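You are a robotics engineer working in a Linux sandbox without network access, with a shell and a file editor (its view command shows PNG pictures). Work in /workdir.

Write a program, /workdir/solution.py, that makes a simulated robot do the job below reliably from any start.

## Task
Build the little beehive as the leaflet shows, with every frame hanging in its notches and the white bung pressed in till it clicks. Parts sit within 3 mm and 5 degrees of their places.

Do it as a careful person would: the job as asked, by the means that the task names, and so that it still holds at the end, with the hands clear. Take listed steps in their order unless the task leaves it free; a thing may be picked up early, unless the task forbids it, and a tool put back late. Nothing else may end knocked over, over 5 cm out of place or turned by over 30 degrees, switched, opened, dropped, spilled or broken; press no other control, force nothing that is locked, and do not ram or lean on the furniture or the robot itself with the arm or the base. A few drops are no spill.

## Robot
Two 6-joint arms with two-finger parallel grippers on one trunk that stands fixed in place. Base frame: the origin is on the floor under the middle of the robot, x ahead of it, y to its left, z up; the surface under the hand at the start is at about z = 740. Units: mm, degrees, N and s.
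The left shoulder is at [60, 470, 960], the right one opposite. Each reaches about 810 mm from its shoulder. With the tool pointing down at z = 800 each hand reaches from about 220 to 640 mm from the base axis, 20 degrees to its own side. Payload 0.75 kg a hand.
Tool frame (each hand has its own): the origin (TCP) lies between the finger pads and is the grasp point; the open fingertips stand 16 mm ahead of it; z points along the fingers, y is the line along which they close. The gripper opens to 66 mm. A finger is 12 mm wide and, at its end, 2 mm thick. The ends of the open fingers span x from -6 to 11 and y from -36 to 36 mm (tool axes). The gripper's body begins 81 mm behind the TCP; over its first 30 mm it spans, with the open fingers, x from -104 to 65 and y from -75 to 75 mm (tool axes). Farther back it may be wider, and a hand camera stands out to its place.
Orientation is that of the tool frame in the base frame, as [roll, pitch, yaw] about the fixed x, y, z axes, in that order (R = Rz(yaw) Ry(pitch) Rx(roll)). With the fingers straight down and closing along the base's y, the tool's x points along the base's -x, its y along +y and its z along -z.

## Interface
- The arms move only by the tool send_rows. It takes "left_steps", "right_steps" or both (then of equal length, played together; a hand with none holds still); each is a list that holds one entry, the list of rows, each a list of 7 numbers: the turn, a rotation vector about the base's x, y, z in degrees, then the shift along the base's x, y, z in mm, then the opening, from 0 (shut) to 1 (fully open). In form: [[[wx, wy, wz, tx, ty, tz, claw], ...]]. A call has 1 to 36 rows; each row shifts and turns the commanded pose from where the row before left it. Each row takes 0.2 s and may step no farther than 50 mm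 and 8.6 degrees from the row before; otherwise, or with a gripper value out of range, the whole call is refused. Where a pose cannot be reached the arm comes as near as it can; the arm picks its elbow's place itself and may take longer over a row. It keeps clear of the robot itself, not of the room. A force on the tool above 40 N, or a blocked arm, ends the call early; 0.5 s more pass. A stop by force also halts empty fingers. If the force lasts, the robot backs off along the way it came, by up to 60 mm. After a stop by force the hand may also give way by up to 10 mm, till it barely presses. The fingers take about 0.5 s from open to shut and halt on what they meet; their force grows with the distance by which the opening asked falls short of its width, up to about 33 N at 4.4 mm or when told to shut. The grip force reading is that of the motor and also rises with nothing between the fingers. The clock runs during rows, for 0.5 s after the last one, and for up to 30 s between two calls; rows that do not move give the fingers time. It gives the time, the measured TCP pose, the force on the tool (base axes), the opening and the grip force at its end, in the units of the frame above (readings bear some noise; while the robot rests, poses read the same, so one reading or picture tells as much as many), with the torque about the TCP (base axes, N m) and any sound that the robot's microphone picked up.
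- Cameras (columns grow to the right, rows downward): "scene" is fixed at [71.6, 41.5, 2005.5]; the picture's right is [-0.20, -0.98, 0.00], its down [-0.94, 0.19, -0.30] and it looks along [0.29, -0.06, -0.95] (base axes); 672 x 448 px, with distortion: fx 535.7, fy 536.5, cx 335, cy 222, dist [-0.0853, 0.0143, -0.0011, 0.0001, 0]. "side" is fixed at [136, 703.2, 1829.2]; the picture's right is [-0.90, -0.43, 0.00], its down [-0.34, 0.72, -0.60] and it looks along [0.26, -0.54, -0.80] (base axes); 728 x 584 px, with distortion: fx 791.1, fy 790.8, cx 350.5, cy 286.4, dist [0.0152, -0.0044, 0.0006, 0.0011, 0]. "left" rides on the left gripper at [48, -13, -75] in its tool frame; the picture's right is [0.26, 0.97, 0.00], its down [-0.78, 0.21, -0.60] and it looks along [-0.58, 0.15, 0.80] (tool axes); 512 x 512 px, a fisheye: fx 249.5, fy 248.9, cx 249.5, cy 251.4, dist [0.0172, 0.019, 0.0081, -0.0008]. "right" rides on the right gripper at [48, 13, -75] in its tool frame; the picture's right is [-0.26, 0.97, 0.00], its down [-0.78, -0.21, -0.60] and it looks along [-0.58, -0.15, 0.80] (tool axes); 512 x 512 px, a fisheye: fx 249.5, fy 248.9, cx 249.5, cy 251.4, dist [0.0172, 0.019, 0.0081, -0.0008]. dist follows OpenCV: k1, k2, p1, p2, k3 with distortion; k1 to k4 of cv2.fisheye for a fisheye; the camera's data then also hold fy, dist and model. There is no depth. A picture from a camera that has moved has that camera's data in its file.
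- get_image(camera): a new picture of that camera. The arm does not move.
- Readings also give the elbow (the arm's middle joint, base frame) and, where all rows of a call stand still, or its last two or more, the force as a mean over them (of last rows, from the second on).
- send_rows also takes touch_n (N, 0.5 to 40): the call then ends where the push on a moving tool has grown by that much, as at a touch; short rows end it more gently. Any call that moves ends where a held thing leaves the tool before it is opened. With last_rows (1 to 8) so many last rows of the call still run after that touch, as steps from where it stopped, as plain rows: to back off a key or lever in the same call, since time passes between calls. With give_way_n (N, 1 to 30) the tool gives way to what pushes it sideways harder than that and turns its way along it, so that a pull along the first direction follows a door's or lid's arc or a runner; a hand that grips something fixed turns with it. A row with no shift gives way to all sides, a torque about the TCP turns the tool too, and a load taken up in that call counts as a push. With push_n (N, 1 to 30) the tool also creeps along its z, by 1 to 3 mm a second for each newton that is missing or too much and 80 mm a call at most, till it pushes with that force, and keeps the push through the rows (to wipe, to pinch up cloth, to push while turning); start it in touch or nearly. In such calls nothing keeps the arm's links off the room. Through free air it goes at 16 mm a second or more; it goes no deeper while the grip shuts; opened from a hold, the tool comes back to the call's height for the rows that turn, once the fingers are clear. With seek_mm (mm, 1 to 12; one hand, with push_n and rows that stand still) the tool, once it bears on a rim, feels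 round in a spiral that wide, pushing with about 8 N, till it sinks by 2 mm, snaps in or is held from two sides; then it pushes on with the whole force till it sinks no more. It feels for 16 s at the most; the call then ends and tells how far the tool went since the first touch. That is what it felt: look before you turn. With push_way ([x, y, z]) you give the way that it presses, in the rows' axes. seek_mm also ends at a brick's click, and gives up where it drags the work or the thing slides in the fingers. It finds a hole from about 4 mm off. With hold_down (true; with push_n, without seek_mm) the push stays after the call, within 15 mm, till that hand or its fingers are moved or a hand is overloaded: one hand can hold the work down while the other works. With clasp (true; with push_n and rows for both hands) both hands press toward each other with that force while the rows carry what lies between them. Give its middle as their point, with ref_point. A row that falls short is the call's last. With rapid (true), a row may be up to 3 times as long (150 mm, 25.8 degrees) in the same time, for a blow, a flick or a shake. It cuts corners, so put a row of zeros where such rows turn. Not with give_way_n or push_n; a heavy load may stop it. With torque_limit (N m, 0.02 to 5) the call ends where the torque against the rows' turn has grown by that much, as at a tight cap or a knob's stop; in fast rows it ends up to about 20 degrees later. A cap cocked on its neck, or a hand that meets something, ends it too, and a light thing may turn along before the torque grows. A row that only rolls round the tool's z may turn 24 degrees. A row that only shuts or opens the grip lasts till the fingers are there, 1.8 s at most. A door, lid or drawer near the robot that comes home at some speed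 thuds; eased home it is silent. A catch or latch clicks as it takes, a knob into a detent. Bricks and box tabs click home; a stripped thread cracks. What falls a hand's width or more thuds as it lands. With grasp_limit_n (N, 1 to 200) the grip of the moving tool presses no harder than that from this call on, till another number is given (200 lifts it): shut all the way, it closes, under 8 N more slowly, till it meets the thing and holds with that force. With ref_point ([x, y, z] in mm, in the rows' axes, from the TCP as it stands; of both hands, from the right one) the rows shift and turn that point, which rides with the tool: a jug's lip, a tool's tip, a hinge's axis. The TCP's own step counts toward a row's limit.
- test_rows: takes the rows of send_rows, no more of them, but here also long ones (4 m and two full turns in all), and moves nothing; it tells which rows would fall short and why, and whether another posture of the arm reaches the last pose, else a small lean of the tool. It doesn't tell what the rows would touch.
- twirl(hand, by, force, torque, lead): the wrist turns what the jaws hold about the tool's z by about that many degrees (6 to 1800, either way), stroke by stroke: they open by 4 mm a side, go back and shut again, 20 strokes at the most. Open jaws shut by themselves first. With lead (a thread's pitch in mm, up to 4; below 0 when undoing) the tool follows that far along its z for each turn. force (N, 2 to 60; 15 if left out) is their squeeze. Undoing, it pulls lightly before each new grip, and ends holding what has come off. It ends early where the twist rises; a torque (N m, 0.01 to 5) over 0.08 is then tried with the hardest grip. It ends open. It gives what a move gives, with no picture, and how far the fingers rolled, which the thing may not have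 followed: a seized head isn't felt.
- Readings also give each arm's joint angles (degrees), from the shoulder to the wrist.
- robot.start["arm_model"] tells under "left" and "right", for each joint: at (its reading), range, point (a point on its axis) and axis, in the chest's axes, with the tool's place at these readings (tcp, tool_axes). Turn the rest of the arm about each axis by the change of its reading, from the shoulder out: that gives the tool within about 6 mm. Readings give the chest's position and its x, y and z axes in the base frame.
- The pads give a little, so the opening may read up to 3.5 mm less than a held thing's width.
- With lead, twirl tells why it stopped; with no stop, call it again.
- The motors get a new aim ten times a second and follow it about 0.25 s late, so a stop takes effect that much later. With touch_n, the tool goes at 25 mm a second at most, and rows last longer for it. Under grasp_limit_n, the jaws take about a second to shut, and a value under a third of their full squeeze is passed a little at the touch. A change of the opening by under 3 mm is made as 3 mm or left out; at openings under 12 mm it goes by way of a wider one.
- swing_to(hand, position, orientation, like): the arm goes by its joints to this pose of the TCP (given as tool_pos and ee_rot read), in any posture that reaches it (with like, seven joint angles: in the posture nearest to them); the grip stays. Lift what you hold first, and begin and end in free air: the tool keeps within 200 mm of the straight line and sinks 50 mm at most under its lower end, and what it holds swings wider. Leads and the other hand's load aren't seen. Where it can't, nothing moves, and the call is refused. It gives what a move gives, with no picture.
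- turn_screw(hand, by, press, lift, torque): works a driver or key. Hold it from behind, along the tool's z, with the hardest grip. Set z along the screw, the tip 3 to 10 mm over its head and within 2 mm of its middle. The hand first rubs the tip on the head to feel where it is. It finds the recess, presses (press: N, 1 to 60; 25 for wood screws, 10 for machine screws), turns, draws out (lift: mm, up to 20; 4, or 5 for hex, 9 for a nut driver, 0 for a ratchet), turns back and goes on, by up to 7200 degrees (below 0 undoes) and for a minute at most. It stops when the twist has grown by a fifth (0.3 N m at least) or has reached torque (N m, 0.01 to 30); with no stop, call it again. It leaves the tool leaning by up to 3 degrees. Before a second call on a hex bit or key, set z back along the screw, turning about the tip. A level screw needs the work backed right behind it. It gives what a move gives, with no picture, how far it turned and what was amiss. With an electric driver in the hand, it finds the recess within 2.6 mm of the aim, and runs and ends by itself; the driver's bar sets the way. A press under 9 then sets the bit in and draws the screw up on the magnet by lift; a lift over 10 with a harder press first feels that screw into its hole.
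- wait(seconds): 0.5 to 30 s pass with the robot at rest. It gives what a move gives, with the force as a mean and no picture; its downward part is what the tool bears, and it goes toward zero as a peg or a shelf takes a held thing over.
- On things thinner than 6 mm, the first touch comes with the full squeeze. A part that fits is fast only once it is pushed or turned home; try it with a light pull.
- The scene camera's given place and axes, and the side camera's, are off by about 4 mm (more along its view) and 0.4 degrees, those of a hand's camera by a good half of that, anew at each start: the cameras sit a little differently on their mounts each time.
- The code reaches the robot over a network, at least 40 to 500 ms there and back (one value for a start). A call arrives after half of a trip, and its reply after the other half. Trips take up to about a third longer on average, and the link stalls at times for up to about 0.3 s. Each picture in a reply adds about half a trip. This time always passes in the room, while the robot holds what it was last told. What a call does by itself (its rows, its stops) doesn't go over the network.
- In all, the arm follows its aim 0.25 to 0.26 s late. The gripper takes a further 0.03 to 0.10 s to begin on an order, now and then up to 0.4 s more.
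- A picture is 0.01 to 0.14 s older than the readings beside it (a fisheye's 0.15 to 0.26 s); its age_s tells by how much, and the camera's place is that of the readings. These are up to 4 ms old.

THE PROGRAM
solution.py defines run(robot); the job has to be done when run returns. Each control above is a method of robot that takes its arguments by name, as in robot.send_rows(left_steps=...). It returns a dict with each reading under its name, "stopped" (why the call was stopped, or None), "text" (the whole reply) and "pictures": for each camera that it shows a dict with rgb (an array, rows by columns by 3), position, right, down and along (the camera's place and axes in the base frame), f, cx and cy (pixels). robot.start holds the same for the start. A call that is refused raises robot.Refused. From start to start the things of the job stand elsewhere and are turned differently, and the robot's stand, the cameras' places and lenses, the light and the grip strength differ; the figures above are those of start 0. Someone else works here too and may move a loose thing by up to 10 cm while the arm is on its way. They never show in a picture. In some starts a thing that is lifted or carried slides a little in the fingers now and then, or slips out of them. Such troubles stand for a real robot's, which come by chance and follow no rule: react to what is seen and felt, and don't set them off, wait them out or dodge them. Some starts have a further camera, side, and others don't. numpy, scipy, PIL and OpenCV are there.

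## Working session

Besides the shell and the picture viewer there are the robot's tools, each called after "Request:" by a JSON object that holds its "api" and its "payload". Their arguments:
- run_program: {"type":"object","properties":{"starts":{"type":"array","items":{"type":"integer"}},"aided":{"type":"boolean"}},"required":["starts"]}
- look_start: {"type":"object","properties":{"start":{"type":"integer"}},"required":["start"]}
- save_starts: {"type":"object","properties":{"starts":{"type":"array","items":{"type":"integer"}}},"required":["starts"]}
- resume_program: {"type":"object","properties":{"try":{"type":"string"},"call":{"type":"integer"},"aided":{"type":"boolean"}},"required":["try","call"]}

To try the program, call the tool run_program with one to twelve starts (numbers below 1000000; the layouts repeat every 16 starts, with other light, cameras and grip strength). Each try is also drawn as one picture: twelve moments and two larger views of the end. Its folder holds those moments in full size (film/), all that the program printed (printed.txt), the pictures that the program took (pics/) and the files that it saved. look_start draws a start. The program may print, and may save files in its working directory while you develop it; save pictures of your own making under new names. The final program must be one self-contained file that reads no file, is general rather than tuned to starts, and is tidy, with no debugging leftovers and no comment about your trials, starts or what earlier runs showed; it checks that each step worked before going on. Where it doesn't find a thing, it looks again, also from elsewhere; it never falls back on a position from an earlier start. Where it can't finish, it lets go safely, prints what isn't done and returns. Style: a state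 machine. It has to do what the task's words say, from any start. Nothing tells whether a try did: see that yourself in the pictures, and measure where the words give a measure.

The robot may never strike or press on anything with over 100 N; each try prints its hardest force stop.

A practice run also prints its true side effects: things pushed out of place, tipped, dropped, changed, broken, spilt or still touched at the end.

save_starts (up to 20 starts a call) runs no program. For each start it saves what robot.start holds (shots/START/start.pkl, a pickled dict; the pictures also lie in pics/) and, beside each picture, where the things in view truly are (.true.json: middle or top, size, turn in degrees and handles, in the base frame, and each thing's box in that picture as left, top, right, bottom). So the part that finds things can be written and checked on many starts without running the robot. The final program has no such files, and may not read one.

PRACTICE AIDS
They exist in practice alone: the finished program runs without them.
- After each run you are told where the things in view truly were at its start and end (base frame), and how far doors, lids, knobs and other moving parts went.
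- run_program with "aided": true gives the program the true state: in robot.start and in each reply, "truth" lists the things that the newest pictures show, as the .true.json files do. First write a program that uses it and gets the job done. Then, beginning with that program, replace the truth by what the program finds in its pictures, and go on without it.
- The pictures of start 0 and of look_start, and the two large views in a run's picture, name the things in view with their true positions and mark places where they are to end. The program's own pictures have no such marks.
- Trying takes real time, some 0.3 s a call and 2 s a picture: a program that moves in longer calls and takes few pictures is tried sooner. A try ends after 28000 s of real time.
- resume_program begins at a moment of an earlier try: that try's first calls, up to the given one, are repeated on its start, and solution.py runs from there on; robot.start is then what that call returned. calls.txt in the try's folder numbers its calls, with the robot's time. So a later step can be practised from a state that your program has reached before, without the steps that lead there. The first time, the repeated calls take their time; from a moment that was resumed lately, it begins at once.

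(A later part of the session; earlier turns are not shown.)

```bash
cd /workdir; cat src/k_job.py; cat dev/build.sh dev/tail.py
```

```text
# ---------------------------------------------------------------------------------------------------- the job

class Job(Hands):
    """The state machine. Each state is a method that returns the next one."""
    PATIENCE = 12

    def __init__(self, robot):
        super().__init__(robot)
        self.fitted, self.failures, self.setbacks = {}, collections.Counter(), 0
        self.resume, self.carries, self.presses = self.survey, 0, 0
        self.routes = self.part = self.way = self.seat = self.base = self.home = self.eyes = None

    def run(self):
        state = self.survey
        while state:
            dev_state(self, state)  # DEV
            try:
                state = state()
            except (Setback, self.robot.Refused) as trouble:
                print('Setback:', trouble)
                dev_trouble(self, trouble)  # DEV
                self.setbacks += self.PATIENCE // 2 if isinstance(trouble, Lost) else 1
                state = self.recover if self.setbacks < 2 * self.PATIENCE else None
        missing = [seat.kind for seat in LEAFLET if seat not in self.fitted]
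        print('Not fitted: ' + ', '.join(missing) if missing else 'The hive is built.')

    # ------------------------------------------------------------------------------------------------ deciding

    def survey(self):
        """Finds everything from above."""
        for arm in self.arms:
            if not arm.camera.checked:
                picture = Picture(self.robot.start['pictures'][arm.side], arm.camera)
                arm.camera.checked = Sighting(picture, [arm.tool]).match_fingers(self.rng)
            arm.swing(arm.parked)
        for name in self.fixed_cameras:
            picture = self.picture(name)
            if name == 'scene':
                self.table = table_outline(picture)
            self.find(picture, [root for root in self.roots() if not root.found])
        return self.calibrate

    def calibrate(self):
        """Learns from near views how far the arms are from their readings, and confirms each thing."""
        unsure = [root for root in self.roots() if root.kind != 'leaflet']
        for arm in self.arms:
            marks, views = [root for root in self.roots() if root.found and root.kind not in ('leaflet', 'bung')], 0
            marks.sort(key=lambda root: (root is not self.hive) * apart(root.pose, arm.shoulder.pose)[0])
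            for mark in marks:
                if views < 2:
                    self.inspect(arm, mark)
                    views += arm.calibrated
                    unsure = [root for root in unsure if not views or root.shown < 60 or self.agreement(root) < 0.65]
            if not arm.calibrated:
                raise Lost(f"the {arm.side} hand's camera doesn't recognise the kit")
            self.review()
        for root in sorted(unsure, key=lambda root: (not root.found, root.pose[1, 3])):
            if root.shown < 60 or self.agreement(root) < 0.65:
                self.locate(root)
        return self.choose

    def review(self):
        """Finds again whatever is no longer where it was."""
        if self.doubtful:
            self.park_both()
        picture = self.picture('scene')
        for root in self.roots():
            root.loosen(0.5 * ON_TABLE)
        self.match(picture)
        dev_match(self, picture)  # DEV
        gone = [root for root in self.roots()
                if root in self.doubtful or root.shown and self.agreement(root) < 0.3 and root.kind != 'leaflet']
        if gone:
            self.doubtful += [root for root in self.find(picture, gone, SHIFTED) if root not in self.doubtful]
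        while self.doubtful and all(arm.calibrated for arm in self.arms):
            self.locate(self.doubtful[-1])
            self.doubtful.pop()

    def steps_ahead(self):
        """The open seats in the leaflet's order, each with the handiest part that is left for it."""
        steps, taken = [], []
        for seat in LEAFLET[len(self.fitted):]:
            parts = [body for body in self.bodies
                     if body.kind == seat.kind and body not in (*self.fitted.values(), *taken)]
            taken.append(min(parts, key=lambda part: (part.root is not self.hive, part.local[1, 3], -part.local[0, 3])
                             if part.kind == 'side wall' else (part.root is not self.hive, -part.local[0, 3])))
            steps.append(Step(self.arms, seat, taken[-1], self.obstacles(self.hive, *taken), self.failures))
        return steps

    def table_map(self, *without):
        return TableMap(placed(self.besides(*without)), self.table)

    def choose(self):
        """Plans where the hive must stand for each part, and picks what to do first."""
        self.resume = self.choose
        if len(self.fitted) == len(LEAFLET) or self.setbacks >= self.PATIENCE:
            return self.finish
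        self.review()
        steps, stand = self.steps_ahead(), stand_of(self.hive.pose)
        self.part = steps[0].part
        if steps[0].too_far:
            return self.draw_near
        total, self.routes = HiveRoutes(self.table_map(self.hive), stand).plan(steps)
        small = [root for root in self.roots() if root.kind in ('feeder', 'bung')]
        if small and total > 6:
            cheaper, routes = HiveRoutes(self.table_map(self.hive, *small), stand).plan(steps)
            if cheaper + 5 < total:
                self.routes = routes
                for self.part in small:
                    room = TableMap(placed([self.part]), WHOLE_AREA).room(routes[0], HiveRoutes.HALF)
                    if len(routes[0]) > 1 and room.min() < 6:
                        return self.set_aside
        dev_plan(self, total, steps)  # DEV
        if len(self.routes[0]) > 1:
            return self.slide_hive
        self.part, self.seat, self.base = steps[0].part, steps[0].seat, self.hive
        self.way = steps[0].best(self.hive.pose)[1]
        if self.way is None:
            raise Lost(f'no hand can bring the {self.part.kind} to its place')
        return self.take

    # ------------------------------------------------------------------------------------------------ making room

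    def slide_hive(self):
        self.setbacks += 0.5
        route = self.routes[0]
        route[1:-1] = (route[:-2] + 2 * route[1:-1] + route[2:]) / 4
        self.slide(self.hive, grips_of('floor'), np.array([hive_at(stand) for stand in route]))
        return self.choose

    def draw_near(self):
        """Hooks a part that is too far away to be lifted, and draws it toward the arm."""
        part = self.part
        if part.parent:
            raise Lost(f'no hand reaches the {part.kind}')
        self.setbacks += 0.5
        toward = unit((self.nearest_arm(part.pose[:3, 3]).shoulder.pose - part.pose)[:2, 3])
        path = np.array([at(*distance * toward) @ part.pose for distance in range(0, 111, 10)])
        stands = np.c_[path[:, :2, 3], np.full(len(path), yaw_of(part.pose))]
        room = self.table_map(part).room(stands, part.shape.bounds[1, :2])
        self.slide(part, hooks_of(part.kind), path[:max(np.r_[room < min(room[0], 8), True].argmax(), 3)])
        return self.choose

    def set_aside(self):
        """Picks a handy spot, off all the hive's routes, for a small part that is in their way."""
        part, obstacles = self.part, self.obstacles(self.part)
        swept = [(self.hive.shape, hive_at(stand)) for stand in np.vstack(self.routes)]
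        spots = np.array(list(itertools.product(range(230, 760, 15), range(-600, 500, 15), range(0, 360, 30))), float)
        room = TableMap(placed(self.besides(part)) + swept, self.table).room(spots, part.shape.bounds[1, :2])
        roomiest = np.argsort(self.rng.random(len(room)) * 5 - np.minimum(room, 45))[:1500]
        places, room = np.array([at(x, y, TABLE_Z, yaw) for x, y, yaw in spots[roomiest]]), room[roomiest]
        options = []
        for arm in self.arms:
            efforts = {grip: effort(arm.posture(places @ grip.tool)) for grip in grips_of(part.kind)}
            unhandy = 2 * np.minimum(list(efforts.values()), 2).mean(0) + (30 / np.clip(room, 1, 60)) ** 2
            for grip, (cost, _) in picks_of(arm, part, obstacles).items():
                costs = grip.cost + cost + self.failures[arm, grip] + efforts[grip] + unhandy
                options += [Way(arm, grip, 0, places[i], 0, costs[i]) for i in np.argsort(costs)[:30] if costs[i] < 30]
        for self.way in sorted(options, key=lambda way: way.cost):
            if self.way.grip.room(self.way.place, obstacles, 16) > 5:
                self.seat, self.base = Seat(part.kind, self.way.place, [0], [in_air(20, 3)]), None
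                return self.take
        raise Lost(f'there is no room to set the {part.kind} aside')

    # ------------------------------------------------------------------------------------------------ fitting a part

    def take(self):
        arm, grip, part = self.way.arm, self.way.grip, self.part
        self.failures[arm, grip] += 1
        self.reach_for(arm, part, grip, self.way.lean)
        self.shut_on(arm, part, grip)
        if part.parent is not self.hive:
            self.home = part.parent, flat(part.local, part.local[2, 3])
        part.root.loosen(ON_TABLE)
        skew = inverse(arm.tool.pose @ PAD) @ part.pose @ turned(x=self.way.lean) @ grip.tool @ PAD
        squared = pose(skew[:3, 3] * (1, 0, 1), turn_of(skew) * (0, 1, 0))
        part.put(arm.tool, PAD @ squared @ inverse(grip.tool @ PAD), (0.05,) * 6)
        part.loosen((0, 0.3, 0, 0.5, 0, 0.5), grip.tool @ PAD)
        arm.load, arm.clicks, self.resume, self.carries, self.presses = part, 0, self.carry, 0, 0
        self.watch([arm], part, 2)
        arm.guide(part.local, part.pose @ at(z=22))
        return self.carry

    def holds(self):
        return self.way.arm.width > max(self.way.grip.width - 5, 0.5)

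    def swivel(self):
        return turn_of(self.part.local @ self.way.grip.tool)[1]

    def is_badly_held(self):
        """Whether a part for the hive has slid or swivelled so far in the fingers that it must be taken anew."""
        if self.base is not self.hive:
            return False
        grip = Grip(inverse(self.part.local), self.way.grip.width)
        return (grip.room(self.aim(*self.stations()[-1]), self.obstacles(self.part), 0) < -4
                or abs(self.swivel()) > 10 and self.setbacks < self.PATIENCE / 2)

    def is_push_fit(self):
        return self.part.kind == 'bung' and self.base is self.hive

    def base_pose(self):
        """The pose of what the seat belongs to, shifted by the play of the parts that guide into it."""
        guides = [(part.local @ inverse(seat.poses[0]), seat)
                  for seat, part in self.fitted.items() if seat.kind == self.seat.guide]
        if not guides:
            return self.base.pose if self.base else np.eye(4)
        spots = np.array([self.seat.poses[0][:3, 3] + (0, seat.poses[0][1, 3], 0) for _, seat in guides])
        shifts = np.array([apply(T, spot) for (T, _), spot in zip(guides, spots)]) - spots
        yaw = -np.degrees(shifts[:, 0] @ spots[:, 1] / (spots[:, 1] @ spots[:, 1] + 1e-9))
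        return self.base.pose @ at(*(spots + shifts).mean(0)[:2], 0, yaw) @ at(*-spots.mean(0)[:2])

    def stations(self):
        """The way down for the part as it now lies in the hand, as far as the gripper has room."""
        arm, part, seat = self.way.arm, self.part, self.seat
        grip, base = Grip(inverse(part.local), self.way.grip.width), self.base_pose()
        slides = np.linspace(self.way.slide, max(seat.most_slide, self.way.slide), 5)
        roomy = (z for z in slides if grip.room(base @ at(z=z) @ self.way.place, self.obstacles(part), 4) > 0)
        slide = 4.5 if self.is_push_fit() else next(roomy, slides[-1])
        return min((seat.stations(self.way.place, slide, side) for side in (1, -1)),
                   key=lambda stations: max(strain(arm.posture(base @ T @ grip.tool)) for _, T in stations))

    def drooping(self, T, free):
        """A pose for the held part, with the swivel that it has in the fingers; in free air it is no lower for that."""
        pad, corners = inverse(self.part.local) @ PAD, self.part.shape.corners
        swivelled = T @ pad @ turned(y=self.swivel()) @ inverse(pad)
        return at(z=free * (apply(T, corners)[:, 2].min() - apply(swivelled, corners)[:, 2].min())) @ swivelled

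    def aim(self, station, T):
        """The part's pose at a station. It may droop over the table or the rack, which right it as it comes down."""
        T = self.base_pose() @ T
        return self.drooping(T, station.free) if self.base in (None, self.body('rack')) else T

    def carry(self):
        """Brings the part over its place, and the other hand's camera beside it."""
        arm, part = self.way.arm, self.part
        if not self.holds():
            raise Setback(f'the {part.kind} has slipped out')
        self.carries += 1
        self.watch([arm], part, 2)
        if self.carries > 2 and self.base is self.hive or self.carries > 1 and self.is_badly_held():
            return self.put_back
        tools = [self.aim(station, T) @ inverse(part.local) for station, T in self.stations()]
        self.travel(arm, arm.within_reach(at(z=10) @ tools[0]))
        height, nearest = WATCHING.get(part.kind, (POST_TOP, 150)) if self.base is self.hive else (50, 180)
        spot = np.r_[(self.base_pose() @ self.way.place)[:2, 3], TABLE_Z + height]
        side = -self.hive.pose[:2, 0] if part.kind == 'gate' else (self.carries > 1) * self.rng.normal(size=2)
        self.eyes = self.post_watcher(arm, spot, tools, side, nearest)
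        arm.tool.loosen(2 * arm.WOBBLE)
        self.hive.loosen(ON_TABLE)
        saved = self.belief.save()
        self.watch(self.eyes, part, 3, thorough=self.carries > 1)
        if self.base and self.base.shown > 50 and not self.sees(self.base):
            self.belief.restore(saved)
            for name in (self.eyes[0].side, *self.fixed_cameras):
                if self.find(self.picture(name), [self.base], SHIFTED):
                    break
            raise Setback(f'the {self.base.kind} is not where it was')
        return self.insert

    def insert(self):
        """Lowers the part from station to station; where it snags, it is lifted and lowered anew."""
        arm, part = self.way.arm, self.part
        for attempt in range(4):
            if self.is_badly_held():
                raise Setback(f'the {part.kind} has shifted too far in the fingers')
            nudge = at(*self.rng.uniform(-0.7, 0.7, 2) * min(self.carries, 2) * (attempt + self.carries > 2))
            if all(self.steer(self.eyes, lambda: self.aim(station, nudge @ T), station)
                   for station, T in self.stations()):
                if self.is_push_fit():
                    arm.push(part.local, self.base_pose() @ self.way.place)
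                return self.release
        raise Setback(f'the {part.kind} does not go in')

    def put_back(self):
        """Heads for where the part came from, or for a like place that is free, so that it can be taken anew.
        Where the hand reaches none, the part is tried again as it is held."""
        arm, part, (base, home), rack = self.way.arm, self.part, self.home, self.body('rack')
        slots = [T for kind, T in STANDS[base.kind] if kind == part.kind
                 and all(apart(other.local, T)[0] > 20 for other in self.group(base))] if base else []
        self.carries = 0
        for lean, slot in itertools.product((0, -6, 6) if base is rack else (0,), [home, *slots]):
            place = slot @ turned(x=lean)
            T = base.pose @ place if base else place
            T = self.drooping(T, False) if base in (None, rack) else T
            if strain(arm.posture(T @ inverse(part.local))) < 1.1:
                depth = base.shape.bounds[1, 2] - apply(slot, part.shape.bounds[0])[2] if base else 0
                approach = [in_air(depth + 16, 2), in_air(depth + 5, 0.8), Station(depth + 4, 2.5)]
                self.seat, self.base = Seat(part.kind, place, [0], approach), base
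                self.way = self.way._replace(place=place, slide=1)
                break
        return self.carry

    def release(self):
        self.way.arm.load, self.resume = None, self.check
        self.part.hand_to(self.base)
        place = inverse(self.base.pose) @ self.base_pose() @ self.way.place if self.base else self.way.place
        try:
            self.let_go(self.way.arm)
        finally:
            self.part.put(self.base, place, play_of(self.part) if self.base else 2 * ON_TABLE)
        return self.check

    def press(self):
        """Presses the bung home and flat with the shut fingertips."""
        arm, bung = self.way.arm, self.part
        self.presses += 1
        self.post(arm, arm.within_reach(at(z=HOVER) @ self.hive.pose @ self.way.place @ self.way.grip.tool))
        self.look([arm])
        top = pose(apply(bung.pose, (0, 0, bung.shape.bounds[1, 2])))
        tips = inverse(arm.tool.pose) @ pose(apply(arm.tool.pose, FINGERTIP + (4, 0, 0)))
        arm.open_to(0)
        arm.guide(tips, at(z=12) @ top)
        arm.guide(tips, at(z=3) @ top)
        arm.push(tips, at(z=-2) @ top, least=23)
        arm.relax()
        arm.rise(45)
        bung.loosen((1, 1, 3, 2, 2, 0))
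        return self.check

    def doubt_about(self, part):
        """Where else a part may be that has left the hand: caught too high in the hive, or farther along its stand."""
        if part.parent is None:
            return Doubt(part, 6 * ON_TABLE)
        if part.parent is self.hive:
            return Doubt(part, 2.5 * play_of(part), [at(z=z) for z in (8, 18, 28, 38)])
        others = placed([body for body in self.besides(part) if body.parent is part.parent])
        shifts = [at(x) for x in sorted(range(-72, 73, 12), key=abs)]
        free = [T for T in shifts if clearance(apply(part.pose @ T, skin(part.kind)), others) > 1]
        return Doubt(part, 4 * IN_STAND, free, enough=SURE_MATCH)

    def check(self):
        """Looks whether the part sits in its place now that the hand has left it."""
        part = self.part
        self.hive.loosen(ON_TABLE)
        self.way.arm.open_to(FULL_OPENING)
        best = 0
        if self.base in (self.hive, None):
            self.look(self.eyes, Doubt(self.hive, 4 * ON_TABLE), self.doubt_about(part))
            best = part.match
        for eye in self.arms:
            if best < GOOD_MATCH:
                self.inspect(eye, part, -part.pose[:2, 1] if part.kind == 'gate' else (0, 0), [self.doubt_about(part)])
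                best = max(best, part.match)
        if best < (POOR_MATCH + GOOD_MATCH) / 2:
            return self.seek
        distance, angle = apart(part.local, self.way.place)
        dev_check(self, part)  # DEV
        if self.is_push_fit() and distance < 8 and self.presses < (1 if self.way.arm.clicks else 3):
            return self.press
        self.resume = self.choose
        if self.base is self.hive:
            clicked_in = self.is_push_fit() and self.way.arm.clicks
            could_be_truer = abs((part.local - self.way.place)[1, 3]) > 1.9 and self.setbacks < 2 and not clicked_in
            if distance > (5 if clicked_in else 2.6) or angle > (7 if clicked_in else 4) or could_be_truer:
                raise Setback(f'the {part.kind} sits {distance:.1f} mm and {angle:.1f} degrees off')
            self.fitted[self.seat], self.setbacks = part, 0
            self.failures.clear()
        return self.choose

    # ------------------------------------------------------------------------------------------------ setbacks and end

    def recover(self):
        """Gets the hands into free air, and goes on from there."""
        for arm in self.arms:
            if arm.load:
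                arm.open_to(0)
                if not self.holds():
                    arm.load.hand_to(None)
                    arm.load, self.resume = None, self.follow_fall
            if arm.load:
                arm.rise(max(TABLE_Z + 160 - apply(arm.load.pose, arm.load.shape.corners)[:, 2].min(), 5))
            elif not self.is_parked(arm):
                self.let_go(arm)
            if not arm.command_known:
                arm.swing(arm.joints.reading)
            arm.joints.loosen(ARM_DRIFT / 2)
        return self.resume if self.setbacks < self.PATIENCE else self.finish

    def follow_fall(self):
        """A part that left the hand right over its seat is looked for there, and any other first in its stand."""
        base, place = self.home
        if self.base and norm((self.base.pose @ self.way.place - self.part.pose)[:2, 3]) < 20:
            base, place = self.base, self.way.place
        if not base:
            return self.seek
        self.part.put(base, place, play_of(self.part))
        self.base, self.way = base, self.way._replace(place=place)
        self.eyes, self.resume = [self.way.arm], self.check
        return self.check

    def seek(self):
        """Searches the table for a part that has got away."""
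        self.resume = self.seek
        self.part.put(None, flat(self.part.pose, TABLE_Z), 5 * ON_TABLE)
        self.locate(self.part)
        return self.choose

    def finish(self):
        """Sets down whatever is still held, and takes the hands clear."""
        for arm in self.arms:
            if arm.load:
                hand, obstacles = apply(arm.tool.pose, hand_skin(round(arm.width))), self.obstacles(arm.tool)
                points = np.vstack([apply(arm.load.pose, skin(arm.load.kind)), hand])
                arm.rise(next(z for z in itertools.count(0, -2) if clearance(points + (0, 0, z), obstacles) < 2))
                arm.load.hand_to(None)
                self.let_go(arm)
        self.park_both()
        return None


def run(robot):
    Job(robot).run()
#!/bin/bash
# build.sh [tail files...]   (no tail: clean build)
cd /workdir; cat src/?_*.py > dev/sol.py
if [ $# = 0 ]; then grep -v '# DEV$' dev/sol.py > solution.py; else cat dev/sol.py "$@" > solution.py; fi; python3 -m py_compile solution.py

# ---- development aids
import pickle,time,os,traceback
LOG=open('log.txt','w');REC=[None]
np.set_printoptions(suppress=True,linewidth=200,precision=1,floatmode='fixed')
def log(*a): print('%d t%.0f'%(REC[0].n,REC[0].t),*[round(float(x),2) if isinstance(x,(float,np.floating)) else x for x in a],file=LOG,flush=True)
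TRUE={'hive floor':('floor',(-20,0,69)),'notched side wall':('side wall',(0,0,50)),'end wall':('end wall',(0,0,50)),'entrance wall':('entrance wall',(0,-4,50)),'wax frame':('frame',(0,0,-42.5)),'queen excluder':('excluder',(0,0,-49)),'candy feeder':('feeder',(0,0,42)),'entrance gate':('gate',(0,-10,26)),'crown board':('crown board',(0,0,11)),'hive roof':('roof',(0,0,28)),'feed hole bung':('bung',(0,0,10)),'small parts block':('block',(0,0,13)),'slotted board':('rack',(0,0,10)),'frame cradle':('cradle',(0,0,51))}
class Rec:
    def __init__(s,robot):
        s.robot=robot;s.start=robot.start;s.Refused=robot.Refused;s.n=0;s.t=0;s.truth=robot.start.get('truth');s.f=open('rec.pkl','wb');pickle.dump(('start',{},robot.start),s.f);REC[0]=s
    def __getattr__(s,name):
        def call(**kw):
            try: r=getattr(s.robot,name)(**kw)
            except s.Refused as e:
                log('REFUSED',name,e);pickle.dump((name,kw,str(e)),s.f);s.n+=1;raise
            s.n+=1;s.t=r.get('time',s.t);s.truth=r.get('truth',s.truth);pickle.dump((name,kw,r),s.f);s.f.flush()
            odd={k:v for k,v in r.items() if v and not k.startswith(('left_','right_','chest','left joints','right joints')) and k not in ('time','text','truth','pictures','stops so far')}
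            if odd: log('   >>',odd)
            return r
        return call
def true_poses(kind):
    return [(at(*t['centre'],t['yaw'])@pose(-np.array(TRUE[t['name']][1])),t) for t in REC[0].truth or [] if TRUE.get(t['name'],[0])[0]==kind]
def dev_true(body):
    c=true_poses(body.kind);h=true_poses('floor')
    if not c or not h: return ''
    T,t=min(c,key=lambda v:norm((v[0]-body.pose)[:3,3]))
    if body.kind=='floor': return f"TRUE {t['centre']} {t['yaw']} tilt {t['tilt']}"
    m=TRUE[t['name']][1];return f"T-B {apply(inverse(h[0][0])@T,m)-apply(inverse(JOB[0].hive.pose)@body.pose,m)} tilt {t['tilt']}"
def tw(T): return np.r_[T[:3,3],turn_of(T)]
def dev_find(root,results):
    c=true_poses(root.kind) or [(T@inverse(L),t) for k,L in STANDS.get(root.kind,[])[-1:] for T,t in true_poses(k)]
    if c and results:
        d=tw(inverse(c[0][0])@max(results,key=lambda r:r[0])[1]@rest_pose(root));d[5]=0 if root.kind=='bung' else wrap(2*d[5])/2 if root.kind in('roof','feeder','crown board') else d[5]
        if norm(d[:2])>28 or abs(d[5])>14:
            log('BADFIND',root.kind,[round(float(r[0]),2) for r in results],d)
    return results
def dev_match(bench,*pictures):
    log('  look',' '.join(f'{k}{v.match:.1f}' for p in pictures for k,v in bench.cameras.items() if v is p.camera).replace('0.','.'),' '.join(f'{b.kind[:3]}{b.match:.1f}'.replace('0.','.') for b in bench.besides() if b.shown))
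class Pk(pickle.Pickler):
    def persistent_id(s,o):
        if isinstance(o,type) and o.__name__ in globals() and globals()[o.__name__] is o: return ('class',o.__name__)
        if isinstance(o,Shape): return ('shape',[k for k in MODELS if shape_of(k) is o][0])
        if isinstance(o,Seat) and o in LEAFLET: return ('seat',LEAFLET.index(o))
        if o is REC[0]: return ('robot',0)
def dev_snap(J,tag):
    f=f'{tag}{REC[0].n:04d}.pkl'
    if isinstance(REC[0],Rec) and not os.path.exists(f): Pk(open(f,'wb')).dump(J)
STOP=[14];NTR=[0]
JOB=[0]
def dev_state(J,state):
    JOB[0]=J;dev_snap(J,state.__name__)
    w=J.way
    log('==',state.__name__,J.part and J.part.kind,f'{w.arm.side} grip {w.grip.tool[:3,3]} tilt {np.degrees(np.arccos(-w.grip.tool[2,2])):.0f} lean {w.lean} slide {w.slide} cost {w.cost:.1f}' if state.__name__=='take' else '')
def dev_trouble(J,t):
    log('TROUBLE',t);NTR[0]+=1
    if NTR[0]>=STOP[0]: raise RuntimeError('enough')
def dev_plan(J,total,steps): log('plan %.0f'%total,stand_of(J.hive.pose),' '.join('%s->(%.0f,%.0f,%.0f)'%(s.seat.kind[:3],*r[-1]) for s,r in zip(steps,J.routes) if len(r)>1))
def dev_steer(J,arm,goal):
    p=arm.load
    if p: log('  steer z%.0f'%(goal[2,3]-TABLE_Z-J.way.place[2,3]%TABLE_Z),'miss',tw(inverse(goal)@p.pose),'hand',tw(inverse(PAD)@p.local@J.way.grip.tool@PAD)[[0,2,4]],'Fz',arm.force[2],dev_true(p))
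    else: log('  press',(arm.tool.pose@PAD-goal@PAD)[:3,3],arm.force,dev_true(J.part))
def dev_slide(J,arm,body,grip,goal): log('  slide miss',tw(inverse(goal)@body.pose)[[0,1,5]],'grip',tw(inverse(body.pose@pose((grip.tool@PAD)[:3,3]))@arm.tool.pose@inverse(grip.tool)@pose((grip.tool@PAD)[:3,3])),'w',arm.width,'F',arm.force,'agree',J.agreement(body))
def dev_check(J,p): log('CHECK',p.kind,tw(inverse(J.way.place)@p.local),dev_true(p))
class Up(pickle.Unpickler):
    def persistent_load(s,p): return {'class':lambda n:globals()[n],'shape':shape_of,'seat':LEAFLET.__getitem__,'robot':lambda _:REC[0]}[p[0]](p[1])
def resumed(robot):
    import glob
    R=Rec(robot);t=robot.start.get('time',0)
    if not t and 'scene' in robot.start.get('pictures',{}) and 'left' in robot.start['pictures']: return Job(R)
    key=lambda r:[np.round(p['position'],0).tolist() for p in r.get('pictures',{}).values()]
    f=open('/workdir/dev/resume.txt').read().split()[0]
    J=Up(open('/workdir/runs/'+f+'.pkl','rb')).load();R.n=int(f[-4:]);state=getattr(J,f.split('/')[1][:-4])
    log('RESUMED',f);exec(open('/workdir/dev/resume.txt').read().partition('\n')[2])
    orig=Job.survey
    def survey(s): Job.survey=orig;return state
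    Job.survey=survey
    return J
def run(robot):
    try: resumed(robot).run()
    except Exception: log(traceback.format_exc())
    log('END cpu',time.process_time())
```

```bash
cd /workdir; mkdir -p /workdir/dev/bak; cp -r src dev/bak/src_wip; cp -r /tmp/src_043 dev/bak/src_043; cat /tmp/src_043/?_*.py | grep -v '# DEV$' > solution.py; python3 -m py_compile solution.py; grep -n "dev_\|open(\|pickle" solution.py; wc -l solution.py; cp solution.py dev/bak/solution_043.py
```

```text
2386 solution.py
```

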